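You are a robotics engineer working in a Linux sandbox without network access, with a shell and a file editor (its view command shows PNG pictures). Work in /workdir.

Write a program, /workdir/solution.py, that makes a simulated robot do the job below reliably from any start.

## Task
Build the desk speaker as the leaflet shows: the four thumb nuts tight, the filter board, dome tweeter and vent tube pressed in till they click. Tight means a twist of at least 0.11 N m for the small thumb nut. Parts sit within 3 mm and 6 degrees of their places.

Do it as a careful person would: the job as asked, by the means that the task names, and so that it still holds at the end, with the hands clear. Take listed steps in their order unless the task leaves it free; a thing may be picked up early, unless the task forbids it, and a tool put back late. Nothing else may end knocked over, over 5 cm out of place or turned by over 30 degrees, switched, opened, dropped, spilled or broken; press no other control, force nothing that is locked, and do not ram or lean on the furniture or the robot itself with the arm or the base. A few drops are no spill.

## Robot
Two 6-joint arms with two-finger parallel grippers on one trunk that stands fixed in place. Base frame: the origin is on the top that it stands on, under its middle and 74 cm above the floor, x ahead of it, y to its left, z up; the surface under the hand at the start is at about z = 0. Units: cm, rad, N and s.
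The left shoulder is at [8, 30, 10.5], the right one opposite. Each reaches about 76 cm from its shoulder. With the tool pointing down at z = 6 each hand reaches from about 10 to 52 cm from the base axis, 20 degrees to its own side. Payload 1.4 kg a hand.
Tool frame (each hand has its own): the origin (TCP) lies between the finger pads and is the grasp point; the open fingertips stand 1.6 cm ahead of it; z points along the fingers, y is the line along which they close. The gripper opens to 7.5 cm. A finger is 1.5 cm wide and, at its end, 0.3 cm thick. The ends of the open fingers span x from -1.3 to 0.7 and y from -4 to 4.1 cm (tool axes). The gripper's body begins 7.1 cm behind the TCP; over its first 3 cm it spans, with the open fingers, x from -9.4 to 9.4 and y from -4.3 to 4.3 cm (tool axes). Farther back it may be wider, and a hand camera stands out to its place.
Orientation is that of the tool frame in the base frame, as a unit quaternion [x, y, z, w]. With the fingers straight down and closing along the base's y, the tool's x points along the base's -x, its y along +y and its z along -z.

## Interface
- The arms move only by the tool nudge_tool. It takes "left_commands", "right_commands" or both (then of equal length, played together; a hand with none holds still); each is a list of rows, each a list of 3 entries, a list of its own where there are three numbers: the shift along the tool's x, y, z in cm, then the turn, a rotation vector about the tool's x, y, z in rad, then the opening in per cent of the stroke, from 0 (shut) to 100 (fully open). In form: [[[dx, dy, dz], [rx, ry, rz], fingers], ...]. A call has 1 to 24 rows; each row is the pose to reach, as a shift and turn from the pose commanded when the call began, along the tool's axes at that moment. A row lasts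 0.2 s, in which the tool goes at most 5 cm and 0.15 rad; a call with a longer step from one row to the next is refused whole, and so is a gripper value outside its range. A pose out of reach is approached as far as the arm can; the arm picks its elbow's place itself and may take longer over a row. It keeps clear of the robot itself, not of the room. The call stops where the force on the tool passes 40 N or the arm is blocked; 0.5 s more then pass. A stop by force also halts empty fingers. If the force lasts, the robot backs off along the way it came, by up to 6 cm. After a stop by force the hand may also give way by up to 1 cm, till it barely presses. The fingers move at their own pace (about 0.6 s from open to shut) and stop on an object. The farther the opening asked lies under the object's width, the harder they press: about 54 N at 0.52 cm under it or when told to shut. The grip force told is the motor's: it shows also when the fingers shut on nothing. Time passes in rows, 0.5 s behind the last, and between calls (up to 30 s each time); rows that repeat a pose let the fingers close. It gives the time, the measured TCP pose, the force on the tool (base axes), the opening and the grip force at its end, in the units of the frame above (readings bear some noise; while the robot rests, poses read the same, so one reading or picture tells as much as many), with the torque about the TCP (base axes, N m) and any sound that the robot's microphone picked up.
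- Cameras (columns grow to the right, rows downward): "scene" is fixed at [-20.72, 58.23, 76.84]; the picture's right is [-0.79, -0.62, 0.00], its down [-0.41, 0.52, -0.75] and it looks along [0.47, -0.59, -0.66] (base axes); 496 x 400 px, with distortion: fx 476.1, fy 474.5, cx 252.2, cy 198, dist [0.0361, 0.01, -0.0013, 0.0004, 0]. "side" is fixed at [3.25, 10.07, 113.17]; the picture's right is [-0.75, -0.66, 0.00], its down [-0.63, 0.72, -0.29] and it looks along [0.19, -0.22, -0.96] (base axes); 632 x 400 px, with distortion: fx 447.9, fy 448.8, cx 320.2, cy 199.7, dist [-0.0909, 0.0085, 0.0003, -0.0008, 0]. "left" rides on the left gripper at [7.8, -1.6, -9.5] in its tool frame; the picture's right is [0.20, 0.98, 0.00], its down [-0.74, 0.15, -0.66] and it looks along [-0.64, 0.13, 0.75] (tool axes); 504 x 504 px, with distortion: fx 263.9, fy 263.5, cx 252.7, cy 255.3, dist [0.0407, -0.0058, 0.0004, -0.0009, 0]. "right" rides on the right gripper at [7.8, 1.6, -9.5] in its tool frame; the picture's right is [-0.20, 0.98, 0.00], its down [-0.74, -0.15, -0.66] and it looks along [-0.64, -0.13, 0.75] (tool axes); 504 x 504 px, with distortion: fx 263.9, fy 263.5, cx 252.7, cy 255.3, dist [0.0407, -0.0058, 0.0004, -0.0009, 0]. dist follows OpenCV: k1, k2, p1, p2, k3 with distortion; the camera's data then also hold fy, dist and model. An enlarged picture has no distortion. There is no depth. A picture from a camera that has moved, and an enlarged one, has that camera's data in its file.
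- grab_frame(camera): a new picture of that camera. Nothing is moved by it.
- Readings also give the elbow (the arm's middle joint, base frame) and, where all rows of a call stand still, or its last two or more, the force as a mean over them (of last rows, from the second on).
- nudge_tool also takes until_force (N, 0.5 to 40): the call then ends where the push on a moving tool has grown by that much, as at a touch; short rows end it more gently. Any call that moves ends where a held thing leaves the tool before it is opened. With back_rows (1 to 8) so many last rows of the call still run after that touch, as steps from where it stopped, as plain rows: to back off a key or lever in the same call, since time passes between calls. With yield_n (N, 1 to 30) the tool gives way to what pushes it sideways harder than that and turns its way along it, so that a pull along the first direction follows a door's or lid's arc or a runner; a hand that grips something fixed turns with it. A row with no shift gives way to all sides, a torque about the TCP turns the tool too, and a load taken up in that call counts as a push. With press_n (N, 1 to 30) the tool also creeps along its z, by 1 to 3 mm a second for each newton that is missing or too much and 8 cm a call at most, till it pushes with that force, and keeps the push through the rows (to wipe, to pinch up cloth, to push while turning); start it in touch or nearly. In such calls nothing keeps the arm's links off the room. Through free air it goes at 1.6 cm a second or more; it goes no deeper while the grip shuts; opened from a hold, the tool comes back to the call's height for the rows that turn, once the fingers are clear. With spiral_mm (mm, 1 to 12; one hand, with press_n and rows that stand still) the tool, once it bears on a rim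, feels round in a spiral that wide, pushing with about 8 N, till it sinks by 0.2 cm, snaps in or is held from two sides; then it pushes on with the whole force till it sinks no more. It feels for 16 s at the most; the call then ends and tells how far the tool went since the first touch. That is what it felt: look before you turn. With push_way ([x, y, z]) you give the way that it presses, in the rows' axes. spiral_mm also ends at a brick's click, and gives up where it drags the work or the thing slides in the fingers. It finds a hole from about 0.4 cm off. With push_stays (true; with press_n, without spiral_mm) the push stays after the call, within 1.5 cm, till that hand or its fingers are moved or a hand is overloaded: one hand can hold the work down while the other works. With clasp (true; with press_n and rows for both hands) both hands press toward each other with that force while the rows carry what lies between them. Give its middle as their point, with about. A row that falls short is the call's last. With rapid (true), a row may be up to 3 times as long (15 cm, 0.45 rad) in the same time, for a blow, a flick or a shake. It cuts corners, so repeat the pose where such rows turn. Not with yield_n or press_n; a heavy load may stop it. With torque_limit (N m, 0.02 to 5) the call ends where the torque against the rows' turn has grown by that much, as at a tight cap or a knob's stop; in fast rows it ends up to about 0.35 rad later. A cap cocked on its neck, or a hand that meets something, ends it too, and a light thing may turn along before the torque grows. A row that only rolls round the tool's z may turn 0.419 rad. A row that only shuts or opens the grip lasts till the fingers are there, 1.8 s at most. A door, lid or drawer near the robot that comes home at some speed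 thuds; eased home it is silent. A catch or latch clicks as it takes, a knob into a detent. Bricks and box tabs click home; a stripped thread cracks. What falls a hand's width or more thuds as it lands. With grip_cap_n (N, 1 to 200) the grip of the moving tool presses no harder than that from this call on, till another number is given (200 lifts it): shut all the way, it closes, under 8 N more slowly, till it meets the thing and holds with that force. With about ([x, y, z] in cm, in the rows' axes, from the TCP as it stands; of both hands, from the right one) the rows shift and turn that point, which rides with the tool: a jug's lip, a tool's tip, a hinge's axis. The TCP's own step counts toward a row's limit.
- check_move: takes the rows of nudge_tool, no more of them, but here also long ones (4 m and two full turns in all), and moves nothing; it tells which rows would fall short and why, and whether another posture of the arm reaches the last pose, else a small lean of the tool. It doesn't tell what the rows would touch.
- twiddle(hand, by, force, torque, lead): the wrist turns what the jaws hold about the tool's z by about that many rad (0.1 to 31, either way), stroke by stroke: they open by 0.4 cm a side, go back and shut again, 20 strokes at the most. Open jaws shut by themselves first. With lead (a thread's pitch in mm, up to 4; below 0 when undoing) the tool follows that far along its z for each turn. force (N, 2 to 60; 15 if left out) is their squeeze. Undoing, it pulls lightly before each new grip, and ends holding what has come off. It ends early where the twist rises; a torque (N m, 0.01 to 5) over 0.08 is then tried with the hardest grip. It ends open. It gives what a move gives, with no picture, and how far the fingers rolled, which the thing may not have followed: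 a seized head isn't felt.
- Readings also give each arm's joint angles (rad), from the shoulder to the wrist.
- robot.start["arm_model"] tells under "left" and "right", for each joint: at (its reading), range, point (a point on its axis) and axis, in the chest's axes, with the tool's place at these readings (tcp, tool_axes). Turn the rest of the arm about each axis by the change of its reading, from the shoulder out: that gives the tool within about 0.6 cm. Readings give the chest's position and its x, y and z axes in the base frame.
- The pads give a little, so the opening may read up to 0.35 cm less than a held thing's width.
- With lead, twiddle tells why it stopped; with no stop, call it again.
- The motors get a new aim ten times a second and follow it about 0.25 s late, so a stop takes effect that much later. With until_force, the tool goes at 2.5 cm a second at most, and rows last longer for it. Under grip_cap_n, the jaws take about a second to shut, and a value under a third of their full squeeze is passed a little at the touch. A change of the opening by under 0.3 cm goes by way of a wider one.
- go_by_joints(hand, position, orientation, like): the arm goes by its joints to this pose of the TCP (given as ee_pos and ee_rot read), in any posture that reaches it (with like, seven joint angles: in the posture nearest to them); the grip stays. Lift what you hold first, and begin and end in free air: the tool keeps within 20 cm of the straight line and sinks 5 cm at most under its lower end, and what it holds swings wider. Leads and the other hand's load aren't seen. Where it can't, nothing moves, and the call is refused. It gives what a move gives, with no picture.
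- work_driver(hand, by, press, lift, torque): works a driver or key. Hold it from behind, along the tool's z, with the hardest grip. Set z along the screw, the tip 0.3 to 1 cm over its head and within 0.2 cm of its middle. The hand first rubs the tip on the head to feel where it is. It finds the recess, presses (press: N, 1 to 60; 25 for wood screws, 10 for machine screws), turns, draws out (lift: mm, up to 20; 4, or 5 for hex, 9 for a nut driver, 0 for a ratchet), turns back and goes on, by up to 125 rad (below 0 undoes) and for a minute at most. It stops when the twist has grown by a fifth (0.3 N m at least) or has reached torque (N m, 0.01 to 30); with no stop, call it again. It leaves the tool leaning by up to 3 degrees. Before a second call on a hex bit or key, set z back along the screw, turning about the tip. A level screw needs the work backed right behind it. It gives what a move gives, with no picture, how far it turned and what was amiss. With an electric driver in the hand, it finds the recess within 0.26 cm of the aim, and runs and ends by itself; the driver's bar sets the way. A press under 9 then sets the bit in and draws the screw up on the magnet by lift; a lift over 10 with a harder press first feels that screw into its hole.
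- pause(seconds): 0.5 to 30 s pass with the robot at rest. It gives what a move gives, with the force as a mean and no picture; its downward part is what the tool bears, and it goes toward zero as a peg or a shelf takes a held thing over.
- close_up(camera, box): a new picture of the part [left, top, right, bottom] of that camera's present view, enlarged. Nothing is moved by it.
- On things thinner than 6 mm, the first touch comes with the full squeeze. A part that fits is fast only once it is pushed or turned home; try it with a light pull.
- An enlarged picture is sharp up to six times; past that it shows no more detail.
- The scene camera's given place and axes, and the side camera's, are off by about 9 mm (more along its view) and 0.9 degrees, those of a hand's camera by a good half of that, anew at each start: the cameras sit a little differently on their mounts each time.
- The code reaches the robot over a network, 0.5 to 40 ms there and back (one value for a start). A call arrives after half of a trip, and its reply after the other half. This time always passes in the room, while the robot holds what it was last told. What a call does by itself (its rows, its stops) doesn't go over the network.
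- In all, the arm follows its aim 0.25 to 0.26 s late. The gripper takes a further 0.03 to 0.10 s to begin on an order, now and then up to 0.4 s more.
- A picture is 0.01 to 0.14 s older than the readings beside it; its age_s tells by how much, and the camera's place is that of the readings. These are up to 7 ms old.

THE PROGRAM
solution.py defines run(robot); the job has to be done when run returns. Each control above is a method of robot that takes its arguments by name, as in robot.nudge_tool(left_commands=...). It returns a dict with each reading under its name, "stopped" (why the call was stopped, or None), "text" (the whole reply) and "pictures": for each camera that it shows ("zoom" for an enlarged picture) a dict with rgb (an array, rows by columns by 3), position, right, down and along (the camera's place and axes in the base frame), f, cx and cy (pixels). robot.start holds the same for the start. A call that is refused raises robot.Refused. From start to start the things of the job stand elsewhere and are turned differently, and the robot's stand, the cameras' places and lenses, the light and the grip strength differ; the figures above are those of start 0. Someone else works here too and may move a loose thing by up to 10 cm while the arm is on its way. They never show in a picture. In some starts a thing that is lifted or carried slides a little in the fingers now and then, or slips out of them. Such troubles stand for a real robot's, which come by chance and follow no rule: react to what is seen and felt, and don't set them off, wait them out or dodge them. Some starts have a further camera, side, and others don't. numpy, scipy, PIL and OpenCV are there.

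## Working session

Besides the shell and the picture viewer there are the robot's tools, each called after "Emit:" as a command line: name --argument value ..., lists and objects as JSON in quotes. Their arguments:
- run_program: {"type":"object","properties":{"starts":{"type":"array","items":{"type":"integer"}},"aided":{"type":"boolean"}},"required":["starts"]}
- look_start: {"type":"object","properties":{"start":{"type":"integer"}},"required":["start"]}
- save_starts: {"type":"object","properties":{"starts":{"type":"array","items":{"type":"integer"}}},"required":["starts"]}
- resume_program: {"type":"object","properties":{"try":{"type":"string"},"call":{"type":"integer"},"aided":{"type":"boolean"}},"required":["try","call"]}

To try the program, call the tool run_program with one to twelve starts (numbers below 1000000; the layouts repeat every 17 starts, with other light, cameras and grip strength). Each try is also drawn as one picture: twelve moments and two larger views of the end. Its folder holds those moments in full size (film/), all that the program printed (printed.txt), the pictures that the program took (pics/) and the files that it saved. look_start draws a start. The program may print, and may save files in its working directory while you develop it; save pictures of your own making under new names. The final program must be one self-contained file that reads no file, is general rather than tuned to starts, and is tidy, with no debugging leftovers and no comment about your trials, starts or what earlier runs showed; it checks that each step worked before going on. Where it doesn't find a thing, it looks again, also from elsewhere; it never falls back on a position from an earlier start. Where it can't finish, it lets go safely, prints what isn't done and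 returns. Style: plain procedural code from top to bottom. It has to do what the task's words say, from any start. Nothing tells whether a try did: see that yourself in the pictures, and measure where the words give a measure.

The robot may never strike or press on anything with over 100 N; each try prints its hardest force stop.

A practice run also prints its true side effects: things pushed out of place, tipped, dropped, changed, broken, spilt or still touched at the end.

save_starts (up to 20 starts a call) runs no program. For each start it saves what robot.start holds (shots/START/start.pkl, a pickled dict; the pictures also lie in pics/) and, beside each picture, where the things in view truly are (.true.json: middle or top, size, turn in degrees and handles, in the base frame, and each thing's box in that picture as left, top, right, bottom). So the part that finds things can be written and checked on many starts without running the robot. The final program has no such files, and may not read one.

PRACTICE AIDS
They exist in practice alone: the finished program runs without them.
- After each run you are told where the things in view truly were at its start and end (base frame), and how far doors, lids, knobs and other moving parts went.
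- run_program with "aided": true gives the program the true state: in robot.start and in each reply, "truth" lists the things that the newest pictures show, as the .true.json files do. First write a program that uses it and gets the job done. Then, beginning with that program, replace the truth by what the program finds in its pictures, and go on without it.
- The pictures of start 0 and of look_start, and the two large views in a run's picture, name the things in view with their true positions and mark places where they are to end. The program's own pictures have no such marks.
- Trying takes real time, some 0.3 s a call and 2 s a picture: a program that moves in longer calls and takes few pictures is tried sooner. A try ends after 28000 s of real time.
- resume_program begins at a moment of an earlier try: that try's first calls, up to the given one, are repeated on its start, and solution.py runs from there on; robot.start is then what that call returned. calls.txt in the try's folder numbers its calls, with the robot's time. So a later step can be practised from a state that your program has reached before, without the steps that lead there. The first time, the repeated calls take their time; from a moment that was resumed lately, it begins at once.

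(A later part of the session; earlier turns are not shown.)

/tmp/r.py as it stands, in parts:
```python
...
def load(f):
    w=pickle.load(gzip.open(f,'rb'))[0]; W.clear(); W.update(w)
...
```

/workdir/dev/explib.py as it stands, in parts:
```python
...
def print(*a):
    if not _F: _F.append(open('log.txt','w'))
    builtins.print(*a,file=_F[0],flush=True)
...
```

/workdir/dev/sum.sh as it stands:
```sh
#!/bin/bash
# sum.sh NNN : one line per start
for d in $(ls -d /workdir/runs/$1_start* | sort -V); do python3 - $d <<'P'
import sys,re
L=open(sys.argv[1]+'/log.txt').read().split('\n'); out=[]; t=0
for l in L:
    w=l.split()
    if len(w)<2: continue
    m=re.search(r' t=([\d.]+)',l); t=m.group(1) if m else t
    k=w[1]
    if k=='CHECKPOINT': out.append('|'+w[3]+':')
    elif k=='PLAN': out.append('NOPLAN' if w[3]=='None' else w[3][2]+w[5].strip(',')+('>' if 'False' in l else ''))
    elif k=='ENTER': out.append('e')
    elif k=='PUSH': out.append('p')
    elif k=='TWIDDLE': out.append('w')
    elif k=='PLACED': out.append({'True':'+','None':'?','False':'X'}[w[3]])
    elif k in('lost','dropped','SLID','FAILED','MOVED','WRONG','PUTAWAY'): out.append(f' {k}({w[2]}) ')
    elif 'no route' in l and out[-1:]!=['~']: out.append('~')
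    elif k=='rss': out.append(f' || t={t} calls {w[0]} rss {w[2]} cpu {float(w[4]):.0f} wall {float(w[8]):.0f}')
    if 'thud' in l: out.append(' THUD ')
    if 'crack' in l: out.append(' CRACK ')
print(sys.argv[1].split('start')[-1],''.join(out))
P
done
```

Emit:
run_program --starts '[0,1,3,4,5,7,8,10,12,14]' --aided true

```text
start 0: the program ran to its end; ended at 557 s after 311 calls; force stops 0; side effects: sp baffle is still touched; picture: runs/012_start0/film.png
truly, at the start (base frame, cm): desk speaker cabinet middle [18.9, -12.8, 3.6], turned 95.0 degrees; damping ring middle [54.1, -47.3, 1.1], turned 64.0 degrees; window brace middle [35.0, -25.5, 3.6], turned -90.0 degrees; walnut dowel middle [52.7, -24.6, 1.5], turned 3.0 degrees; walnut dowel middle [43.4, -36.2, 1.5], turned 70.0 degrees; walnut dowel middle [26.3, -33.6, 1.5], turned -37.0 degrees; front baffle middle [28.8, 31.6, 1.9], turned -177.0 degrees; bass driver middle [25.0, 7.4, 3.5], turned -175.0 degrees; filter board middle [46.1, -18.4, 1.3], turned -16.0 degrees; small thumb nut middle [29.8, -4.4, 0.7], turned 56.0 degrees; small thumb nut middle [50.8, -34.2, 0.7], turned -95.0 degrees; small thumb nut middle [19.3, -39.5, 0.7], turned -120.0 degrees; small thumb nut middle [47.5, -44.2, 0.7], turned -127.0 degrees; dome tweeter middle [46.0, -0.6, 1.4], turned 160.0 degrees; bass vent tube middle [47.3, -8.6, 2.3], turned 12.0 degrees; leaflet middle [65.9, -2.7, 13.3], turned -90.0 degrees
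truly, at the end (base frame, cm): desk speaker cabinet middle [18.9, -12.8, 3.6], turned 95.0 degrees; damping ring middle [19.4, -17.3, 2.3], turned 80.0 degrees; window brace middle [18.8, -11.0, 4.2], turned -84.0 degrees; walnut dowel middle [12.1, -3.1, 6.9], turned -82.0 degrees; walnut dowel middle [25.6, -22.5, 6.9], turned -96.0 degrees; front baffle middle [36.3, -47.3, 25.7], turned -39.0 degrees; bass driver middle [24.8, 6.5, 3.5], turned 158.0 degrees; filter board middle [18.3, -6.6, 2.5], turned 95.0 degrees; small thumb nut middle [29.8, -4.4, 0.7], turned 56.0 degrees; small thumb nut middle [50.8, -34.2, 0.7], turned -95.0 degrees; small thumb nut middle [19.3, -39.5, 0.7], turned -120.0 degrees; small thumb nut middle [47.5, -44.2, 0.7], turned -127.0 degrees; dome tweeter middle [46.0, -0.6, 1.4], turned 160.0 degrees; bass vent tube middle [47.3, -8.6, 2.3], turned 12.0 degrees

start 1: the program ran to its end; ended at 779 s after 493 calls; force stops 0; side effects: none; picture: runs/012_start1/film.png
truly, at the start (base frame, cm): desk speaker cabinet middle [31.5, 17.9, 3.6], turned -176.0 degrees; damping ring middle [50.7, -2.0, 1.1], turned 151.0 degrees; window brace middle [35.0, 4.5, 3.6], turned -90.0 degrees; walnut dowel middle [39.5, -11.7, 1.5], turned -121.0 degrees; walnut dowel middle [26.6, 31.4, 1.5], turned -126.0 degrees; walnut dowel middle [14.5, 4.8, 1.5], turned -63.0 degrees; walnut dowel middle [50.3, 27.7, 1.5], turned -163.0 degrees; front baffle middle [54.9, 60.0, 2.5], turned -141.0 degrees; bass driver middle [20.0, 41.7, 3.5], turned -153.0 degrees; filter board middle [50.0, 17.4, 1.3], turned 75.0 degrees; small thumb nut middle [61.6, -10.8, 0.7], turned 106.0 degrees; small thumb nut middle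 [38.3, -7.6, 0.7], turned -127.0 degrees; small thumb nut middle [35.5, -17.2, 0.7], turned -33.0 degrees; small thumb nut middle [45.5, -15.8, 0.7], turned -123.0 degrees; dome tweeter middle [26.2, 61.0, 1.4], turned 86.0 degrees; bass vent tube middle [37.5, 33.1, 2.3], turned -134.0 degrees
truly, at the end (base frame, cm): desk speaker cabinet middle [31.5, 17.9, 3.6], turned -176.0 degrees; damping ring middle [36.1, 18.2, 2.3], turned 169.0 degrees; window brace middle [29.8, 17.8, 4.2], turned -176.0 degrees; walnut dowel middle [21.7, 11.4, 6.9], turned -180.0 degrees; walnut dowel middle [42.2, 12.8, 6.9], turned -153.0 degrees; front baffle middle [54.8, 60.8, 2.5], turned -141.0 degrees; bass driver middle [20.0, 41.7, 3.5], turned -153.0 degrees; filter board middle [25.4, 17.5, 2.5], turned -176.0 degrees; small thumb nut middle [61.6, -10.8, 0.7], turned 106.0 degrees; small thumb nut middle [38.3, -7.6, 0.7], turned -127.0 degrees; small thumb nut middle [35.5, -17.2, 0.7], turned -33.0 degrees; small thumb nut middle [45.5, -15.8, 0.7], turned -123.0 degrees; dome tweeter middle [26.2, 61.0, 1.4], turned 86.0 degrees; bass vent tube middle [37.5, 33.1, 2.3], turned -134.0 degrees

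start 3: the program ran to its end; ended at 334 s after 207 calls; force stops 0; side effects: sp baffle is still touched; picture: runs/012_start3/film.png
truly, at the start (base frame, cm): desk speaker cabinet middle [16.0, -3.7, 3.6], turned 78.0 degrees; damping ring middle [44.5, -46.1, 1.1], turned -172.0 degrees; window brace middle [30.0, -20.5, 3.6], turned -90.0 degrees; walnut dowel middle [44.0, -12.2, 1.5], turned 20.0 degrees; walnut dowel middle [37.3, -12.9, 1.5], turned -56.0 degrees; walnut dowel middle [29.9, 10.7, 1.5], turned 64.0 degrees; walnut dowel middle [41.2, -14.1, 1.5], turned 101.0 degrees; front baffle middle [43.0, 28.7, 2.5], turned -90.0 degrees; bass driver middle [17.2, 18.8, 3.5], turned -108.0 degrees; filter board middle [45.7, -27.9, 1.3], turned -76.0 degrees; small thumb nut middle [44.1, -40.5, 0.7], turned 162.0 degrees; small thumb nut middle [31.1, -37.1, 0.7], turned 29.0 degrees; small thumb nut middle [25.1, -43.8, 0.7], turned 62.0 degrees; small thumb nut middle [31.2, -7.8, 0.7], turned -4.0 degrees; dome tweeter middle [24.0, 34.3, 1.4], turned 14.0 degrees; bass vent tube middle [45.9, -3.6, 2.3], turned 136.0 degrees
truly, at the end (base frame, cm): desk speaker cabinet middle [16.0, -3.7, 3.6], turned 78.0 degrees; damping ring middle [15.0, -8.2, 2.3], turned -66.0 degrees; window brace middle [16.3, -1.9, 4.2], turned -102.0 degrees; walnut dowel middle [12.5, 7.7, 6.9], turned 37.0 degrees; walnut dowel middle [19.4, -15.0, 6.9], turned -24.0 degrees; walnut dowel middle [23.8, 5.1, 6.9], turned 134.0 degrees; front baffle middle [22.8, 51.1, 23.8], turned -139.0 degrees; bass driver middle [17.2, 18.8, 3.5], turned -108.0 degrees; filter board middle [17.3, 2.4, 2.5], turned 77.0 degrees; small thumb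 nut middle [44.1, -40.5, 0.7], turned 162.0 degrees; small thumb nut middle [31.1, -37.1, 0.7], turned 29.0 degrees; small thumb nut middle [25.1, -43.8, 0.7], turned 62.0 degrees; small thumb nut middle [31.2, -7.8, 0.7], turned -4.0 degrees; dome tweeter middle [24.0, 34.3, 1.4], turned 14.0 degrees; bass vent tube middle [45.9, -3.6, 2.3], turned 136.0 degrees

start 4: the program ran to its end; ended at 1138 s after 586 calls; force stops 0; side effects: none; picture: runs/012_start4/film.png
truly, at the start (base frame, cm): desk speaker cabinet middle [33.7, 24.2, 3.6], turned -92.0 degrees; damping ring middle [53.9, -15.7, 1.1], turned -1.0 degrees; window brace middle [35.0, 4.5, 3.6], turned -90.0 degrees; walnut dowel middle [38.6, -16.7, 1.5], turned 134.0 degrees; walnut dowel middle [41.2, -9.9, 1.5], turned 11.0 degrees; walnut dowel middle [43.4, 32.5, 1.5], turned -178.0 degrees; walnut dowel middle [47.3, -5.1, 1.5], turned 8.0 degrees; front baffle middle [53.5, 59.7, 2.5], turned -131.0 degrees; bass driver middle [25.5, 46.7, 3.5], turned -85.0 degrees; filter board middle [19.3, 18.5, 1.3], turned 82.0 degrees; small thumb nut middle [27.5, -22.0, 0.7], turned 65.0 degrees; small thumb nut middle [20.7, 11.1, 0.7], turned 172.0 degrees; small thumb nut middle [23.6, 2.2, 0.7], turned 79.0 degrees; small thumb nut middle [46.9, 8.1, 0.7], turned -89.0 degrees; dome tweeter middle [13.6, 46.7, 1.4], turned 12.0 degrees; bass vent tube middle [26.3, 8.7, 2.3], turned -95.0 degrees
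truly, at the end (base frame, cm): desk speaker cabinet middle [33.7, 24.2, 3.6], turned -92.0 degrees; damping ring middle [33.7, 28.8, 2.3], turned 133.0 degrees; window brace middle [33.6, 22.4, 4.2], turned -92.0 degrees; walnut dowel middle [43.4, 32.5, 1.5], turned -178.0 degrees; walnut dowel middle [28.2, 34.7, 6.9], turned 52.0 degrees; front baffle middle [53.5, 60.2, 2.5], turned -131.0 degrees; bass driver middle [25.5, 46.7, 3.5], turned -85.0 degrees; filter board middle [33.4, 18.0, 2.5], turned -92.0 degrees; small thumb nut middle [27.5, -22.0, 0.7], turned 65.0 degrees; small thumb nut middle [20.7, 11.1, 0.7], turned 172.0 degrees; small thumb nut middle [23.6, 2.2, 0.7], turned 79.0 degrees; small thumb nut middle [46.9, 8.1, 0.7], turned -89.0 degrees; dome tweeter middle [13.6, 46.7, 1.4], turned 12.0 degrees; bass vent tube middle [26.3, 8.7, 2.3], turned -95.0 degrees

start 5: the program ran to its end; ended at 1331 s after 493 calls; force stops 0; side effects: none; picture: runs/012_start5/film.png
truly, at the start (base frame, cm): desk speaker cabinet middle [24.6, 1.9, 3.6], turned -82.0 degrees; damping ring middle [47.9, -5.8, 1.1], turned 54.0 degrees; window brace middle [35.0, -15.5, 3.6], turned -90.0 degrees; walnut dowel middle [41.3, -37.1, 1.5], turned -48.0 degrees; walnut dowel middle [20.9, -28.3, 1.5], turned 52.0 degrees; walnut dowel middle [49.3, -44.0, 1.5], turned -19.0 degrees; front baffle middle [48.0, 33.7, 2.5], turned -90.0 degrees; bass driver middle [21.0, 30.3, 3.5], turned 113.0 degrees; filter board middle [40.5, 10.3, 1.3], turned -25.0 degrees; small thumb nut middle [46.4, -22.8, 0.7], turned -124.0 degrees; small thumb nut middle [42.3, -29.4, 0.7], turned -22.0 degrees; small thumb nut middle [59.4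, -25.7, 0.7], turned -86.0 degrees; small thumb nut middle [25.9, -37.7, 0.7], turned 57.0 degrees; dome tweeter middle [24.4, 44.1, 1.4], turned -87.0 degrees; bass vent tube middle [49.7, -30.3, 2.3], turned 25.0 degrees; leaflet middle [66.4, 4.0, 13.3], turned -90.0 degrees
truly, at the end (base frame, cm): desk speaker cabinet middle [24.6, 1.9, 3.6], turned -82.0 degrees; damping ring middle [23.9, 6.4, 2.3], turned 79.0 degrees; window brace middle [24.9, 0.1, 4.2], turned -82.0 degrees; walnut dowel middle [20.4, -9.2, 6.9], turned 154.0 degrees; walnut dowel middle [31.9, -7.5, 6.9], turned 41.0 degrees; front baffle middle [24.6, 1.8, 8.5], turned -82.0 degrees; bass driver middle [24.0, 6.4, 7.9], turned 8.0 degrees; filter board middle [25.5, -4.3, 2.5], turned -82.0 degrees; small thumb nut middle [20.2, 9.2, 10.0], turned 11.0 degrees; small thumb nut middle [26.8, 10.1, 9.9], turned -24.0 degrees; small thumb nut middle [27.7, 3.5, 10.0], turned -86.0 degrees; small thumb nut middle [21.2, 2.6, 10.0], turned 35.0 degrees; dome tweeter middle [28.2, -4.0, 8.0], turned 163.0 degrees; bass vent tube middle [22.2, -4.8, 7.1], turned 79.0 degrees

start 7: the program ran to its end; ended at 403 s after 224 calls; force stops 0; side effects: sp baffle is still touched; picture: runs/012_start7/film.png
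truly, at the start (base frame, cm): desk speaker cabinet middle [22.9, -4.9, 3.6], turned -8.0 degrees; damping ring middle [51.9, -47.6, 1.1], turned 33.0 degrees; window brace middle [35.0, -25.5, 3.6], turned -90.0 degrees; walnut dowel middle [20.8, -22.2, 1.5], turned 123.0 degrees; walnut dowel middle [26.3, -20.0, 1.5], turned -28.0 degrees; walnut dowel middle [36.9, -45.1, 1.5], turned 72.0 degrees; walnut dowel middle [41.4, -19.4, 1.5], turned -148.0 degrees; front baffle middle [48.0, 23.7, 2.5], turned -90.0 degrees; bass driver middle [30.1, 14.3, 3.5], turned -101.0 degrees; filter board middle [60.6, -42.1, 1.3], turned -109.0 degrees; small thumb nut middle [39.4, -39.7, 0.7], turned 153.0 degrees; small thumb nut middle [53.3, -18.6, 0.7], turned 27.0 degrees; small thumb nut middle [33.0, -40.9, 0.7], turned 87.0 degrees; small thumb nut middle [41.0, -11.3, 0.7], turned 49.0 degrees; dome tweeter middle [30.0, 30.1, 1.4], turned -73.0 degrees; bass vent tube middle [48.4, -35.5, 2.3], turned 17.0 degrees
truly, at the end (base frame, cm): desk speaker cabinet middle [22.9, -4.9, 3.6], turned -8.0 degrees; damping ring middle [18.4, -4.2, 2.3], turned 129.0 degrees; window brace middle [24.7, -5.2, 4.2], turned -8.0 degrees; walnut dowel middle [11.8, -9.2, 6.9], turned 176.0 degrees; front baffle middle [29.7, 43.2, 22.6], turned -140.0 degrees; bass driver middle [30.1, 14.3, 3.5], turned -101.0 degrees; filter board middle [29.0, -5.8, 2.5], turned -8.0 degrees; small thumb nut middle [39.4, -39.7, 0.7], turned 153.0 degrees; small thumb nut middle [53.3, -18.6, 0.7], turned 27.0 degrees; small thumb nut middle [33.0, -40.9, 0.7], turned 87.0 degrees; small thumb nut middle [41.0, -11.3, 0.7], turned 49.0 degrees; dome tweeter middle [30.0, 30.1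, 1.4], turned -73.0 degrees; bass vent tube middle [48.4, -35.5, 2.3], turned 17.0 degrees

start 8: the program ran to its end; ended at 60 s after 34 calls; force stops 0; side effects: sp filter is still touched; picture: runs/012_start8/film.png
truly, at the start (base frame, cm): desk speaker cabinet middle [33.5, 24.0, 3.6], turned -90.0 degrees; damping ring middle [49.2, -1.0, 1.1], turned -13.0 degrees; window brace middle [35.0, 4.5, 3.6], turned -90.0 degrees; walnut dowel middle [17.4, 16.6, 1.5], turned -9.0 degrees; walnut dowel middle [18.7, 11.6, 1.5], turned -94.0 degrees; front baffle middle [49.9, 61.8, 2.5], turned 63.0 degrees; bass driver middle [15.0, 43.9, 3.5], turned 90.0 degrees; filter board middle [50.4, -17.3, 1.3], turned -113.0 degrees; small thumb nut middle [47.1, -11.7, 0.7], turned -93.0 degrees; small thumb nut middle [24.1, -6.9, 0.7], turned -39.0 degrees; small thumb nut middle [23.7, 7.9, 0.7], turned 139.0 degrees; small thumb nut middle [27.1, -22.6, 0.7], turned 116.0 degrees; dome tweeter middle [48.4, 23.7, 1.4], turned 134.0 degrees; bass vent tube middle [49.2, 37.2, 2.3], turned -36.0 degrees; leaflet middle [65.2, 22.3, 13.3], turned -88.0 degrees
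truly, at the end (base frame, cm): desk speaker cabinet middle [33.5, 24.0, 3.6], turned -90.0 degrees; damping ring middle [49.2, -1.0, 1.1], turned -13.0 degrees; window brace middle [35.0, 4.5, 3.6], turned -90.0 degrees; walnut dowel middle [17.4, 16.6, 1.5], turned -9.0 degrees; walnut dowel middle [27.6, -16.0, 1.5], turned 100.0 degrees; walnut dowel middle [18.7, 11.6, 1.5], turned -94.0 degrees; front baffle middle [49.9, 61.8, 2.5], turned 63.0 degrees; bass driver middle [15.0, 43.9, 3.5], turned 90.0 degrees; filter board middle [50.4, -17.2, 5.6], turned -113.0 degrees; small thumb nut middle [47.1, -11.7, 0.7], turned -93.0 degrees; small thumb nut middle [24.1, -6.9, 0.7], turned -39.0 degrees; small thumb nut middle [23.7, 7.9, 0.7], turned 139.0 degrees; small thumb nut middle [27.1, -22.6, 0.7], turned 116.0 degrees; dome tweeter middle [48.4, 23.7, 1.4], turned 134.0 degrees; bass vent tube middle [49.2, 37.2, 2.3], turned -36.0 degrees; leaflet middle [65.2, 22.3, 13.3], turned -88.0 degrees

start 10: the program ran to its end; ended at 1501 s after 590 calls; force stops 0; side effects: none; picture: runs/012_start10/film.png
truly, at the start (base frame, cm): desk speaker cabinet middle [34.2, 14.1, 3.6], turned 1.0 degrees; damping ring middle [48.1, -3.4, 1.1], turned -157.0 degrees; window brace middle [35.0, 4.5, 3.6], turned -90.0 degrees; walnut dowel middle [18.5, 9.4, 1.5], turned -111.0 degrees; walnut dowel middle [50.1, 2.1, 1.5], turned 85.0 degrees; walnut dowel middle [32.4, 27.1, 1.5], turned -14.0 degrees; walnut dowel middle [47.9, 14.2, 1.5], turned 150.0 degrees; front baffle middle [50.7, 59.4, 2.5], turned -78.0 degrees; bass driver middle [28.9, 46.8, 3.5], turned 129.0 degrees; filter board middle [45.6, -20.4, 1.3], turned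 -121.0 degrees; small thumb nut middle [37.1, -14.8, 0.7], turned 115.0 degrees; small thumb nut middle [54.3, -11.9, 0.7], turned -126.0 degrees; small thumb nut middle [24.4, -7.9, 0.7], turned 85.0 degrees; small thumb nut middle [14.5, 17.1, 0.7], turned -107.0 degrees; dome tweeter middle [44.6, 27.7, 1.4], turned -145.0 degrees; bass vent tube middle [27.9, 26.9, 2.3], turned 78.0 degrees
truly, at the end (base frame, cm): desk speaker cabinet middle [34.3, 14.1, 3.6], turned 1.0 degrees; damping ring middle [29.7, 14.0, 2.3], turned -142.0 degrees; window brace middle [36.1, 14.2, 4.2], turned -179.0 degrees; walnut dowel middle [44.7, 8.4, 7.0], turned 79.0 degrees; walnut dowel middle [47.9, 14.2, 1.5], turned 150.0 degrees; front baffle middle [34.4, 14.1, 8.5], turned 1.0 degrees; bass driver middle [29.8, 14.0, 7.9], turned 90.0 degrees; filter board middle [40.5, 14.2, 2.5], turned 1.0 degrees; small thumb nut middle [15.7, 2.9, 0.9], turned 104.0 degrees; small thumb nut middle [54.3, -11.9, 0.7], turned -126.0 degrees; small thumb nut middle [26.4, 17.3, 9.8], turned 86.0 degrees; small thumb nut middle [26.5, 10.7, 9.9], turned 130.0 degrees; dome tweeter middle [40.5, 16.8, 8.0], turned -159.0 degrees; bass vent tube middle [40.6, 10.7, 7.1], turned 63.0 degrees

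start 12: the program ran to its end; ended at 94 s after 46 calls; force stops 0; side effects: sp filter is still touched; picture: runs/012_start12/film.png
truly, at the start (base frame, cm): desk speaker cabinet middle [28.6, 19.6, 3.6], turned -100.0 degrees; damping ring middle [50.0, 0.0, 1.1], turned -129.0 degrees; window brace middle [35.0, 4.5, 3.6], turned -90.0 degrees; walnut dowel middle [59.7, 1.5, 1.5], turned 141.0 degrees; walnut dowel middle [15.3, 8.6, 1.5], turned 60.0 degrees; walnut dowel middle [45.7, 16.3, 1.5], turned -113.0 degrees; walnut dowel middle [52.6, 28.7, 1.5], turned 24.0 degrees; front baffle middle [49.4, 61.6, 2.5], turned -104.0 degrees; bass driver middle [15.4, 42.6, 3.5], turned 87.0 degrees; filter board middle [49.7, -20.5, 1.3], turned 133.0 degrees; small thumb nut middle [50.9, 6.8, 0.7], turned -156.0 degrees; small thumb nut middle [53.1, -6.4, 0.7], turned 82.0 degrees; small thumb nut middle [23.3, -2.5, 0.7], turned 54.0 degrees; small thumb nut middle [27.3, -13.7, 0.7], turned -134.0 degrees; dome tweeter middle [21.0, 63.8, 1.4], turned 118.0 degrees; bass vent tube middle [43.2, 24.0, 2.3], turned 113.0 degrees
truly, at the end (base frame, cm): desk speaker cabinet middle [28.6, 19.6, 3.6], turned -100.0 degrees; damping ring middle [50.0, 0.0, 1.1], turned -129.0 degrees; window brace middle [35.0, 4.5, 3.6], turned -90.0 degrees; walnut dowel middle [59.7, 1.5, 1.5], turned 141.0 degrees; walnut dowel middle [15.3, 8.6, 1.5], turned 60.0 degrees; walnut dowel middle [45.7, 16.3, 1.5], turned -113.0 degrees; walnut dowel middle [52.6, 28.7, 1.5], turned 24.0 degrees; front baffle middle [49.4, 61.6, 2.5], turned -104.0 degrees; bass driver middle [15.4, 42.6, 3.5], turned 87.0 degrees; filter board middle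 [49.6, -20.5, 4.6], turned 133.0 degrees; small thumb nut middle [50.9, 6.8, 0.7], turned -156.0 degrees; small thumb nut middle [53.1, -6.4, 0.7], turned 82.0 degrees; small thumb nut middle [23.3, -2.5, 0.7], turned 54.0 degrees; small thumb nut middle [27.3, -13.7, 0.7], turned -134.0 degrees; dome tweeter middle [21.0, 63.8, 1.4], turned 118.0 degrees; bass vent tube middle [43.2, 24.0, 2.3], turned 113.0 degrees

start 14: the program ran to its end; ended at 635 s after 373 calls; force stops 0; side effects: none; picture: runs/012_start14/film.png
truly, at the start (base frame, cm): desk speaker cabinet middle [31.1, 26.1, 3.6], turned 5.0 degrees; damping ring middle [32.7, 12.6, 1.1], turned -145.0 degrees; window brace middle [35.0, 4.5, 3.6], turned -90.0 degrees; walnut dowel middle [58.2, -18.0, 1.5], turned 103.0 degrees; walnut dowel middle [41.0, 13.3, 1.5], turned 176.0 degrees; walnut dowel middle [33.2, -19.6, 1.5], turned 119.0 degrees; walnut dowel middle [22.6, 11.9, 1.5], turned -18.0 degrees; front baffle middle [40.8, 66.2, 2.2], turned -88.0 degrees; bass driver middle [39.1, 45.9, 3.5], turned -75.0 degrees; filter board middle [46.4, 11.3, 1.3], turned 71.0 degrees; small thumb nut middle [57.6, -0.9, 0.7], turned 139.0 degrees; small thumb nut middle [15.8, 20.0, 0.7], turned 86.0 degrees; small thumb nut middle [36.1, -9.5, 0.7], turned -108.0 degrees; small thumb nut middle [23.8, 8.5, 0.7], turned 68.0 degrees; dome tweeter middle [14.8, 48.3, 1.4], turned -125.0 degrees; bass vent tube middle [47.7, 19.8, 2.3], turned 69.0 degrees
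truly, at the end (base frame, cm): desk speaker cabinet middle [33.5, 31.0, 3.6], turned 5.0 degrees; damping ring middle [28.8, 30.6, 2.3], turned -141.0 degrees; window brace middle [35.0, 4.5, 3.6], turned -90.0 degrees; walnut dowel middle [44.2, 26.1, 6.9], turned -135.0 degrees; walnut dowel middle [22.7, 35.9, 6.9], turned -134.0 degrees; walnut dowel middle [43.2, 37.7, 6.9], turned 179.0 degrees; walnut dowel middle [23.7, 24.4, 6.9], turned 2.0 degrees; front baffle middle [42.4, 66.1, 2.3], turned -83.0 degrees; bass driver middle [39.1, 45.9, 3.5], turned -75.0 degrees; filter board middle [39.6, 31.5, 2.6], turned 5.0 degrees; small thumb nut middle [57.6, -0.9, 0.7], turned 139.0 degrees; small thumb nut middle [15.8, 20.0, 0.7], turned 86.0 degrees; small thumb nut middle [36.1, -9.5, 0.7], turned -108.0 degrees; small thumb nut middle [23.8, 8.5, 0.7], turned 68.0 degrees; dome tweeter middle [14.8, 48.3, 1.4], turned -125.0 degrees; bass vent tube middle [47.7, 19.8, 2.3], turned 69.0 degrees
```

```bash
cd /workdir; dev/sum.sh 012; grep -h TWIDDLE runs/012_start5/log.txt | cut -c1-420 | sed 's/cabinet \[[^]]*\] [-0-9.]* .chest axes: \[\[.*\]\]//' | head -12
```

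```text
0 |0:r16ep?|1:r16 SLID(ring) ep+|2:r0eep+|3:r0 lost(dowel) r0ep+|4:r0ep+|5:r0~r0ep+|6:r0~r0~r0ep?|7:l16 dropped(baffle)  lost(baffle) l8l8l8l8l16r24 lost(baffle) r16 FAILED(7)  || t=556.7 calls [311] rss 196 cpu 48 wall 728
1 ~|0:~l8ep+|1:l24ep+|2:l0ep+|3:l16ep+|4:l8epp+|5:l0ep+|6:r16e SLID(dowel) eeeeeeee SLID(dowel) l0epppepppepppepppeeeeepppl0ep+|7:l24l24l24l24l24l24l24l24 FAILED(7)  || t=779.5 calls [493] rss 195 cpu 62 wall 967
3 |0:r16ep?|1:r0 lost(ring) r0 lost(ring) r0ep?|2:r0 SLID(brace) ep+|3:r0ep+|4:r8ep+|5:r8ep+|6:r0ep+|7:l8l8l8l8~ FAILED(7)  || t=333.8 calls [207] rss 189 cpu 35 wall 442
4 |0:l0ep?|1:r16>l8ep+|2:l0eeep+|3:l24ep+|4:l24ep+|5:r24epp?|6:l0 lost(dowel) l0 lost(dowel) l0 lost(dowel) l0 lost(dowel) l0 lost(dowel) l0 lost(dowel) l0 lost(dowel) l0 lost(dowel)  FAILED(6) |7:l40l16l40l16l40l16l24> lost(baffle) l16 FAILED(7)  || t=1138.0 calls [586] rss 223 cpu 156 wall 1405
5 |0:l16ep+|1:r16ep?|2:r8eep+|3:r8epp+|4:r24~r24ep+|5:r0ep+|6:r8ep+|7:l8l8l8l8l8l0ep+|8:l0l0ep+|9:r0epwww+|10:r0>l0epwww+|11:r0epwww+|12:r24>l0epwww+|13:r8eppp+|14:l8ep+ || t=1331.0 calls [493] rss 198 cpu 65 wall 1862
7 |0:r24>r0~r0ep+|1:r16ep+|2:r0eep+|3:r0ep+|4:r0ep+|5:r0ep+|6:r8ep+|7:l8l0 FAILED(7)  || t=403.0 calls [224] rss 195 cpu 39 wall 517
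8 |0:r8>~ FAILED(0) ~ || t=60.0 calls [34] rss 192 cpu 16 wall 91
10 ~|0:r0>l0eep+|1:l24ep+|2:l0eep+|3:l0epppepppeppp+|4:l0ep+|5:l32ep+|6:~ FAILED(6) |7:l16l16ep+|8:l0ep+|9:l0epwww+|10:l0epwww+|11:r0>~r16>~r0>~r16>~l24>~l0 lost(nut) l0 lost(nut) l0 lost(nut)  FAILED(11) |12:l0 lost(nut) l0 lost(nut) l0 lost(nut) l0 lost(nut) l0 lost(nut) l0 lost(nut) l0 lost(nut) l0 lost(nut)  FAILED(12) |13:l8ep+|14:l0ep+ || t=1500.8 calls [590] rss 222 cpu 126 wall 2047
12 |0:r16~ FAILED(0) ~ || t=94.0 calls [46] rss 192 cpu 20 wall 131
14  lost(dowel)  lost(brace)  lost(tube) |0:l24eeep?|1:l0ep+|2: lost(nut)  lost(nut)  FAILED(2) |3:l0eppp+|4:l0epppepppeppp+|5:r24>l8epppeppp+|6:l32eep+|7:l24l16l24l16l24l24l24l24 FAILED(7)  || t=635.3 calls [373] rss 195 cpu 100 wall 828
[312] TWIDDLE [-0.06 -0.01  0.41 -0.01  0.   -0.69] TRUE in cabinet [-7.86 -3.44 10.  ] foot [9.3, 10.7] yaw 94 tilt 0 \nfingers rolled: 0.698\nstrokes: 1\nstopped: the arm has no room for the strokes'
[314] TWIDDLE [-0.06 -0.03  0.42 -0.01  0.   -0.69] TRUE in cabinet [-7.86 -3.44 10.  ] foot [9.3, 10.7] yaw 94 tilt 0 \nfingers rolled: 0.0\nstrokes: 0\nstopped: the arm has no room for the strokes'
[316] TWIDDLE [-0.08 -0.02  0.42 -0.    0.   -0.69] TRUE in cabinet [-7.86 -3.44 10.  ] foot [9.3, 10.7] yaw 94 tilt 0 \nfingers rolled: 0.0\nstrokes: 0\nstopped: the arm has no room for the strokes'
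[360] TWIDDLE [-0.14  0.1   0.11 -0.    0.   -1.2 ] TRUE in cabinet [-7.81  3.32 10.  ] foot [9.3, 10.7] yaw 87 tilt 0 \nfingers rolled: 2.077\nstrokes: 4'
[362] TWIDDLE [-0.13  0.06 -0.15 -0.01 -0.01 -2.09] TRUE in cabinet [-7.81  3.32  9.9 ] foot [9.2, 10.6] yaw 58 tilt 0 \nfingers rolled: 0.559\nstrokes: 3'
[364] TWIDDLE [-0.24  0.1   0.08 -0.02 -0.02 -1.78] TRUE in cabinet [-7.81  3.32  9.9 ] foot [9.2, 10.6] yaw 58 tilt 0 \nfingers rolled: 0.035\nstrokes: 2'
[388] TWIDDLE [ 0.3   0.16 -0.54  0.02 -0.02 -0.34] TRUE in cabinet [-1.28 -3.35 10.  ] foot [9.3, 10.7] yaw 119 tilt 0 \nfingers rolled: 0.559\nstrokes: 4\nstopped: the arm has no room for the strokes'
[390] TWIDDLE [ 0.28 -0.13  1.68  0.   -0.   -0.23] TRUE in cabinet [-1.38 -3.34 10.  ] foot [9.3, 10.7] yaw 117 tilt 0 \nstopped: the force on the tool changed by as much as was asked; the commanded pose is now the measured one\nfingers rolled: 0.017\nstrokes: 2'
[392] TWIDDLE [ 0.5   0.01  1.73  0.   -0.01 -0.24] TRUE in cabinet [-1.38 -3.34 10.  ] foot [9.3, 10.7] yaw 117 tilt 0 \nfingers rolled: 0.0\nstrokes: 0\nstopped: the jaws are shut, and hold nothing'
[434] TWIDDLE [-0.84  0.04  0.27 -0.03  0.02 -1.74] TRUE in cabinet [-1.35  3.32 10.  ] foot [9.3, 10.7] yaw -4 tilt 0 \nfingers rolled: 2.007\nstrokes: 4'
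[436] TWIDDLE [-0.01  0.33 -0.24 -0.02 -0.   -2.19] TRUE in cabinet [-1.25  3.31 10.  ] foot [9.3, 10.7] yaw -5 tilt 0 \nfingers rolled: 0.052\nstrokes: 3'
[438] TWIDDLE [-0.29  0.26 -0.3  -0.04 -0.01 -2.2 ] TRUE in cabinet [-1.15  3.29 10.  ] foot [9.3, 10.7] yaw -5 tilt 0 \nfingers rolled: 0.035\nstrokes: 2'
```

```bash
cd /workdir; python3 - <<'E'
import pickle,numpy as np
for s in (5,10):
  c=pickle.load(open(f'runs/012_start{s}/calls.pkl','rb')); last=None
  for k,(n,a,r) in enumerate(c):
    if n=='twiddle':
        h=a['hand']; print(s,k+1,h,'dt %.0f'%(r['time']-last['time']),np.round(np.array(r[h+'_ee_pos'])-last[h+'_ee_pos'],2),'q',np.round(np.delete(last[h+'_joint angles'],2),2),'q6',r[h+'_joint angles'][6],'F',r[h+'_ft_force'],r[h+'_moment'],r[h+'_finger_gap'],r.get('fingers rolled'),r.get('strokes'),(r['stopped'] or '')[:25], last.get(h+" joints allow a turn about the tool's z of"))
    if 'time' in r: last=r
print(c[[k for k,x in enumerate(c) if x[0]=='twiddle'][0]][2]['text'][-500:])
E
grep -h "ENTER nut\|PUSH nut\|PLACED nut" runs/012_start{5,10}/log.txt | cut -c1-140; ls runs/012_start5/pics | grep png | sed -n '100,125p' | tr '\n' ' '
```

```text
5 311 right dt 4 [ 0.01 -0.1   0.04] q [ 1.29  0.49  1.24  1.42  1.55 -2.  ] q6 -1.307 F [-0.6, -3.4, -2.4] [-0.09, 0.14, 0.09] 1.69 0.698 1 the arm has no room for t [1.047, 0.0]
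5 313 right dt 2 [0.   0.01 0.01] q [ 1.3   0.62  1.04  1.48  1.55 -1.31] q6 -1.307 F [-1.0, -2.2, -0.1] [-0.01, -0.03, 0.01] 1.69 0.0 0 the arm has no room for t None
5 315 right dt 2 [0.02 0.   0.  ] q [ 1.3   0.62  1.04  1.48  1.55 -1.31] q6 -1.306 F [-1.6, -2.7, -1.1] [0.06, -0.07, 0.07] 1.69 0.0 0 the arm has no room for t None
5 359 left dt 65 [ 0.01 -0.23 -0.06] q [ 0.82  0.16  1.68  1.21  1.57 -0.06] q6 -1.124 F [-0.3, 0.1, 0.2] [-0.02, 0.06, 0.04] 7.52 2.077 4  [2.094, -2.269]
5 361 left dt 65 [0.17 0.   0.08] q [ 0.96  0.07  1.8   1.19  1.58 -1.12] q6 -2.011 F [0.6, -0.3, -0.3] [0.02, 0.04, 0.2] 7.52 0.559 3  None
5 363 left dt 65 [-0.04 -0.12  0.14] q [ 0.96 -0.07  1.95  1.18  1.59 -2.01] q6 -1.672 F [-0.3, -0.1, -0.4] [0.01, 0.04, -0.01] 7.52 0.035 2  None
5 387 right dt 81 [ 0.3  0.2 -1.1] q [1.   0.4  1.38 1.37 1.55 1.11] q6 1.445 F [0.3, 0.7, 0.5] [0.06, -0.08, -0.2] 2.14 0.559 4 the arm has no room for t [0.873, -3.316]
5 389 right dt 56 [ 0.03 -0.32  2.26] q [1.   0.34 1.5  1.29 1.56 1.44] q6 1.326 F [-1.5, -1.5, -1.4] [-0.03, 0.01, 0.02] 7.49 0.017 2 the force on the tool cha None
5 391 right dt 5 [0.2  0.17 0.05] q [0.99 0.37 1.38 1.41 1.55 1.33] q6 1.33 F [0.7, 0.2, 0.0] [0.01, -0.02, 0.02] 0.0 0.0 0 the jaws are shut, and ho None
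5 433 left dt 60 [ 0.34 -0.82  0.28] q [0.92 0.37 1.41 1.26 1.56 0.04] q6 -1.56 F [-1.1, -1.5, -0.4] [-0.01, 0.01, 0.04] 7.49 2.007 4  [2.094, -2.094]
5 435 left dt 65 [-0.42  0.6  -0.38] q [ 1.06  0.21  1.63  1.19  1.58 -1.56] q6 -2.016 F [-0.5, 0.3, -0.2] [0.02, -0.01, 0.18] 7.5 0.052 3  None
5 437 left dt 63 [ 0.06 -0.28 -0.03] q [ 1.06  0.13  1.75  1.17  1.59 -2.02] q6 -2.016 F [-0.8, 0.9, -0.2] [0.0, 0.0, 0.15] 7.5 0.035 2  None
10 351 left dt 66 [ 0.17 -0.39 -0.18] q [0.8  0.15 1.7  1.22 1.57 0.  ] q6 -2.026 F [-0.5, -0.6, -0.5] [-0.01, 0.0, 0.04] 7.47 2.304 4  [2.094, -2.094]
10 353 left dt 71 [-0.47 -0.35 -0.13] q [ 0.95 -0.06  1.95  1.2   1.58 -2.03] q6 -2.058 F [-0.7, 0.3, 1.3] [0.05, 0.03, 0.0] 7.51 0.873 2  None
10 355 left dt 73 [0.18 0.44 0.02] q [ 0.96 -0.07  1.96  1.2   1.57 -2.06] q6 -1.765 F [-0.3, 0.5, -0.1] [-0.01, 0.01, 0.02] 7.52 1.065 2  None
10 377 left dt 70 [-0.06  0.13  0.75] q [ 0.59 -0.01  1.87  1.21  1.57  0.05] q6 -1.803 F [-1.2, -0.2, 0.5] [0.05, 0.06, 0.03] 7.47 7.173 5  [2.269, -2.094]
10 379 left dt 66 [-0.06 -0.14 -0.17] q [ 0.78 -0.22  2.04  1.26  1.58 -1.8 ] q6 -1.644 F [-2.1, 0.7, 1.1] [-0.03, -0.05, -0.03] 7.47 1.815 2  None
10 381 left dt 103 [0.5  0.09 0.16] q [ 0.8  -0.19  2.03  1.26  1.59 -1.64] q6 -0.049 F [1.3, -0.4, 0.0] [0.0, 0.03, 0.02] 7.48 4.136 4  None
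ft_elbow: [6.14, 29.86, 36.88]
right_ee_pos: [15.1, -36.78, 34.22]
right_ee_rot: [0.245, 0.856, -0.147, 0.431]
right_ft_force: [0.1, 1.0, 0.0]
right_mean force: [0.14, -0.06, -0.12]
right_moment: [-0.01, 0.01, -0.01]
right_finger_gap: 5.57
right_grasp_force: 0.0
right_joint angles: [-0.953, -0.775, 0.0, 1.47, 1.529, 1.292, -0.258]
right_elbow: [-3.56, -16.59, 29.2]
chest position: [0.03, -0.02, 10.5]
chest axes: [[1.0, 0.0, 0.0], [0.0, 1.0, 0.0], [0.0, 0.0, 1.0]]
fingers rolled: 2.304
strokes: 4
[309] ENTER nut 0 [ 0.04 -0.01 -0.52] [-0.11 -0.02 -0.11]
[310] PUSH nut 3 [ 0.02 -0.    0.45] [-0.08 -0.06 -0.14]
[319] PLACED nut True [-0.01  0.01  0.33] TRUE in cabinet [-7.86 -3.44 10.  ] foot [9.3, 10.7] yaw 93 tilt 0 cabinet [24.6, 1.9, 3.6] -82.0
[357] ENTER nut 0 [ 0.02 -0.04 -0.56] [-0.04  0.1  -0.04]
[358] PUSH nut 3 [ 0.04 -0.04  0.44] [-0.05  0.08  0.04]
[367] PLACED nut True [-0.02 -0.    0.33] TRUE in cabinet [-7.81  3.32  9.9 ] foot [9.2, 10.6] yaw 58 tilt 0 cabinet [24.6, 1.9, 3.6] -82.0
[385] ENTER nut 0 [-0.04  0.14 -0.51] [ 0.37 -0.12 -0.  ]
[386] PUSH nut 3 [-0.03  0.07  0.49] [ 0.53 -0.12 -0.03]
[395] PLACED nut True [-0.02  0.05  0.34] TRUE in cabinet [-1.38 -3.34 10.  ] foot [9.3, 10.7] yaw 117 tilt 0 cabinet [24.6, 1.9, 3.6] -82.0
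[431] ENTER nut 0 [-0.05 -0.03 -0.55] [-0.06  0.31  0.13]
[432] PUSH nut 3 [-0.03 -0.02  0.45] [-0.04  0.25  0.13]
[441] PLACED nut True [-0.02 -0.    0.37] TRUE in cabinet [-1.15  3.29 10.  ] foot [9.3, 10.7] yaw -5 tilt 0 cabinet [24.6, 1.9, 3.6] -82.0
[349] ENTER nut 0 [ 0.05 -0.06 -0.43] [-0.12 -0.1   0.05]
[350] PUSH nut 3 [ 0.02 -0.08  0.45] [-0.21 -0.02  0.03]
[359] PLACED nut True [-0.   -0.    0.35] TRUE in cabinet [-8.06 -3.26  9.9 ] foot [9.2, 10.6] yaw 129 tilt 0 cabinet [34.3, 14.1, 3.6] 1.0
[375] ENTER nut 0 [ 0.05 -0.01 -0.53] [-0.14 -0.   -0.13]
[376] PUSH nut 3 [ 0.   -0.01  0.48] [-0.09  0.03 -0.22]
[385] PLACED nut True [ 0.04 -0.01  0.3 ] TRUE in cabinet [-7.84  3.34  9.8 ] foot [9.1, 10.5] yaw 85 tilt 0 cabinet [34.3, 14.1, 3.6] 1.0
338_zoom.png 343_zoom.png 346_right.png 347_zoom.png 349_zoom.png 356_zoom.png 358_zoom.png 360_zoom.png 363_zoom.png 366_zoom.png 368_zoom.png 373_zoom.png 376_zoom.png 387_zoom.png 389_zoom.png 395_zoom.png 397_left.png 398_zoom.png 400_zoom.png 407_zoom.png 410_zoom.png 413_zoom.png 416_zoom.png 420_zoom.png 422_zoom.png 426_zoom.png 
```

```bash
cd /workdir/runs; for s in 3 1 7 0 5; do echo == $s; awk '/CHECKPOINT step 7/,/CHECKPOINT step 8/' 012_start$s/log.txt | grep "PLAN\|fit.*baffle\|rows 2 \|no route\|dropp" | head -9 | cut -c1-150 | sed 's/nudge_tool//; s/lag.*F/F/'; done; for s in 8 12; do grep -A14 "PLAN" 012_start$s/log.txt | tail -7 | cut -c1-140; done
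```

```text
== 3
[170] PLAN baffle ('left', 0, 8, 0, True, 1.22)
[173] fit left pic62 baffle loose share 0.76 col 1.00 blur 10.8 d [ 0.56 -0.04  0.09] [-0.4  1.1 -0.1]
[175] fit left pic63 baffle loose share 0.70 col 1.00 blur 5.4 d [-0.12 -0.01  0.04] [-0.1  0.   0.1]
[179]  left t=283.6 rows 2  at [43.48 26.12  2.96] F [-1.1, 0.3, 1.1] gap 5.57 57.8 
[180]  left t=284.7 rows 2  at [43.55 26.15  2.94] F [0.4, 0.7, 0.6] gap 6.91 0.0 
[181] PLAN baffle ('left', 2, 8, 12, True, 2.31)
[183] fit left pic64 baffle loose share 0.77 col 1.00 blur 11.9 d [-0.11  0.   -0.02] [-0.1  0.   0. ]
[185] fit left pic65 baffle loose share 0.73 col 0.99 blur 2.2 d [ 0.07 -0.01 -0.  ] [-0.1  0.  -0.1]
[187]  left t=296.7 rows 2  at [41.6  21.83  2.95] F [1.9, -0.2, 0.7] gap 3.21 57.5 
== 1
[417] PLAN baffle ('left', 2, 24, 12, True, 2.05)
[419] fit left pic127 baffle loose share 0.76 col 1.00 blur 2.7 d [ 0.   -0.02 -0.04] [-0.  -0.1 -0. ]
[421] fit left pic128 baffle loose share 0.81 col 0.99 blur 0.9 d [ 0.   -0.04  0.06] [-0.1 -0.  -0. ]
[424]  left t=680.5 rows 2  at [51.   55.92  3.71] F [-0.3, 0.4, -0.4] gap 3.17 51.6 
[425]  left t=681.6 rows 2  at [51.02 55.9   3.7 ] F [-0.4, 0.3, 0.4] gap 4.39 0.0 
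[426] PLAN baffle ('left', 2, 24, 12, True, 3.35)
[427] fit left pic129 baffle loose share 0.77 col 0.99 blur 11.5 d [-0.12  0.02  0.11] [-0.   0.1  0.2]
[429] fit left pic130 baffle loose share 0.77 col 0.97 blur 0.9 d [ 0.01  0.   -0.11] [-0.1 -0.1  0. ]
[433]  left t=693.9 rows 2  at [51.13 55.89  3.72] F [0.3, 0.5, 0.7] gap 3.19 51.9 
== 7
[198] PLAN baffle ('left', 2, 8, 0, True, 2.28)
[201] fit left pic64 baffle loose share 0.83 col 1.00 blur 10.5 d [ 0.09 -0.24  0.02] [-0.2 -0.5 -0.1]
[203] fit left pic65 baffle loose share 0.78 col 0.99 blur 4.8 d [-0.08  0.05  0.07] [ 0.1 -0.1  0.1]
[205]  left t=355.2 rows 2  at [48.01 17.31  2.67] F [-1.1, 1.2, 0.2] gap 3.2 49.8 
[206]  left t=356.4 rows 2  at [48.17 17.27  2.8 ] F [0.1, 0.0, -0.2] gap 4.4 0.2 
[207] PLAN baffle ('left', 4, 0, 12, True, 3.3)
[210] fit left pic66 baffle loose share 0.83 col 0.99 blur 20.8 d [-0.03 -0.26 -0.03] [-0.1 -0.4 -0.6]
[212] fit left pic67 baffle loose share 0.79 col 1.00 blur 3.3 d [0.05 0.01 0.02] [-0.  -0.   0.1]
[216]  left t=376.8 rows 2  at [42.81 28.08  2.54] F [-1.2, 0.2, 0.5] gap 3.01 50.6 
== 0
[224] PLAN baffle ('left', 3, 16, 12, True, 2.33)
[227] fit left pic73 baffle loose share 0.91 col 1.00 blur 13.1 d [ 0.4  -0.13  0.06] [-0.5 -0.3  0.2]
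[229] fit left pic74 baffle loose share 0.80 col 1.00 blur 2.7 d [ 0.01 -0.07  0.04] [ 0.  -0.2  0.1]
[233]  left t=413.0 rows 2  at [33.39 26.12  2.27] F [-2.0, 0.0, 0.2] gap 2.91 54.7 
[234] dropped baffle
[237] PLAN baffle ('left', 0, 8, 0, True, 1.33)
[239] fit left pic76 baffle loose share 0.87 col 1.00 blur 4.9 d [ 0.03  0.03 -0.08] [ 0.1 -0.2  0.1]
[241] fit left pic77 baffle loose share 0.80 col 1.00 blur 1.9 d [-0.03  0.08  0.01] [ 0.  0. -0.]
[245]  left t=432.7 rows 2  at [27.07 29.75  2.02] F [-0.2, 0.1, -0.4] gap 5.64 54.3 
== 5
[202] PLAN baffle ('left', 0, 8, 0, True, 1.08)
[205] fit left pic71 baffle loose share 0.73 col 0.99 blur 4.7 d [ 0.03 -0.27  0.06] [-0.2  0.1  0.1]
[207] fit left pic72 baffle loose share 0.70 col 1.00 blur 1.7 d [-0.08 -0.01  0.04] [-0.2  0.1 -0. ]
[210]  left t=365.4 rows 2  at [47.85 32.83  2.89] F [0.5, 0.4, 1.1] gap 5.7 49.5 
[211]  left t=366.5 rows 2  at [47.86 32.83  2.88] F [1.3, 0.0, 1.3] gap 6.87 0.1 
[212] PLAN baffle ('left', 1, 8, 0, True, 1.66)
[214] fit left pic73 baffle loose share 0.82 col 1.00 blur 13.7 d [-0.02 -0.04  0.02] [-0.2  0.1  0.2]
[216] fit left pic74 baffle loose share 0.81 col 1.00 blur 1.4 d [-0.06 -0.04  0.01] [-0.   0.   0.1]
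[218]  left t=377.1 rows 2  at [44.13 32.75  2.96] F [-0.9, -0.4, -1.0] gap 6.04 49.8 
[30] settle [ 0.03 -0.04  0.38] [ 0.19 -0.21  0.14]
[31] nudge_tool right t=57.0 rows 9  at [ 50.03 -17.64   2.63] lag [ 0.12 -0.03  0.22] F [1.9, 0.6, 0.3] gap 6.0 0.1 
[31] settle [ 0.14 -0.02  0.25] [ 0.24 -0.3  -0.3 ]
[32] nudge_tool right t=58.5 rows 2  at [ 50.02 -17.63   2.61] lag [ 0.02 -0.   -0.02] F [2.5, 0.3, 0.0] gap 4.7 51.8 
[33] nudge_tool right t=60.0 rows 5  at [ 50.05 -17.62   6.89] lag [-0.06  0.01 -0.26] F [4.1, 1.2, -0.1] gap 4.7 51.9 
[34] fit right pic12 board held share 0.46 col 0.85 blur 4.0 d [-0.02  0.01  0.01] [ 0.  -0.3 -0.3]
[34] fit right pic12 board held share 0.46 col 0.85 blur 12.3 d [-0.02  0.01  0.01] [ 0.1 -0.4 -0.3]
[43] settle [-0.08 -0.   -0.02] [ 0.13  0.02 -0.03]
[44] nudge_tool right t=92.4 rows 2  at [ 49.63 -21.2    2.94] lag [-0.01  0.02  0.  ] F [1.5, -0.1, -0.1] gap 4.7 54.6 
[45] nudge_tool right t=94.0 rows 5  at [ 49.37 -21.23   6.23] lag [ 0.18 -0.01  0.66] F [-1.8, -0.9, -1.3] gap 4.7 55.2 
[46] fit right pic17 board held share 0.65 col 0.92 blur 3.9 d [-0.01  0.02  0.09] [0.3 0.2 0.1]
[46] fit right pic17 board held share 0.65 col 0.92 blur 12.1 d [-0.01  0.03  0.09] [0.4 0.2 0.1]
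[46] travel right [ 1.1   0.87  0.64  1.36  1.46 -0.25] no route
[46] travel right [ 1.2  -0.    2.06  1.15  1.29 -1.94] no route
```

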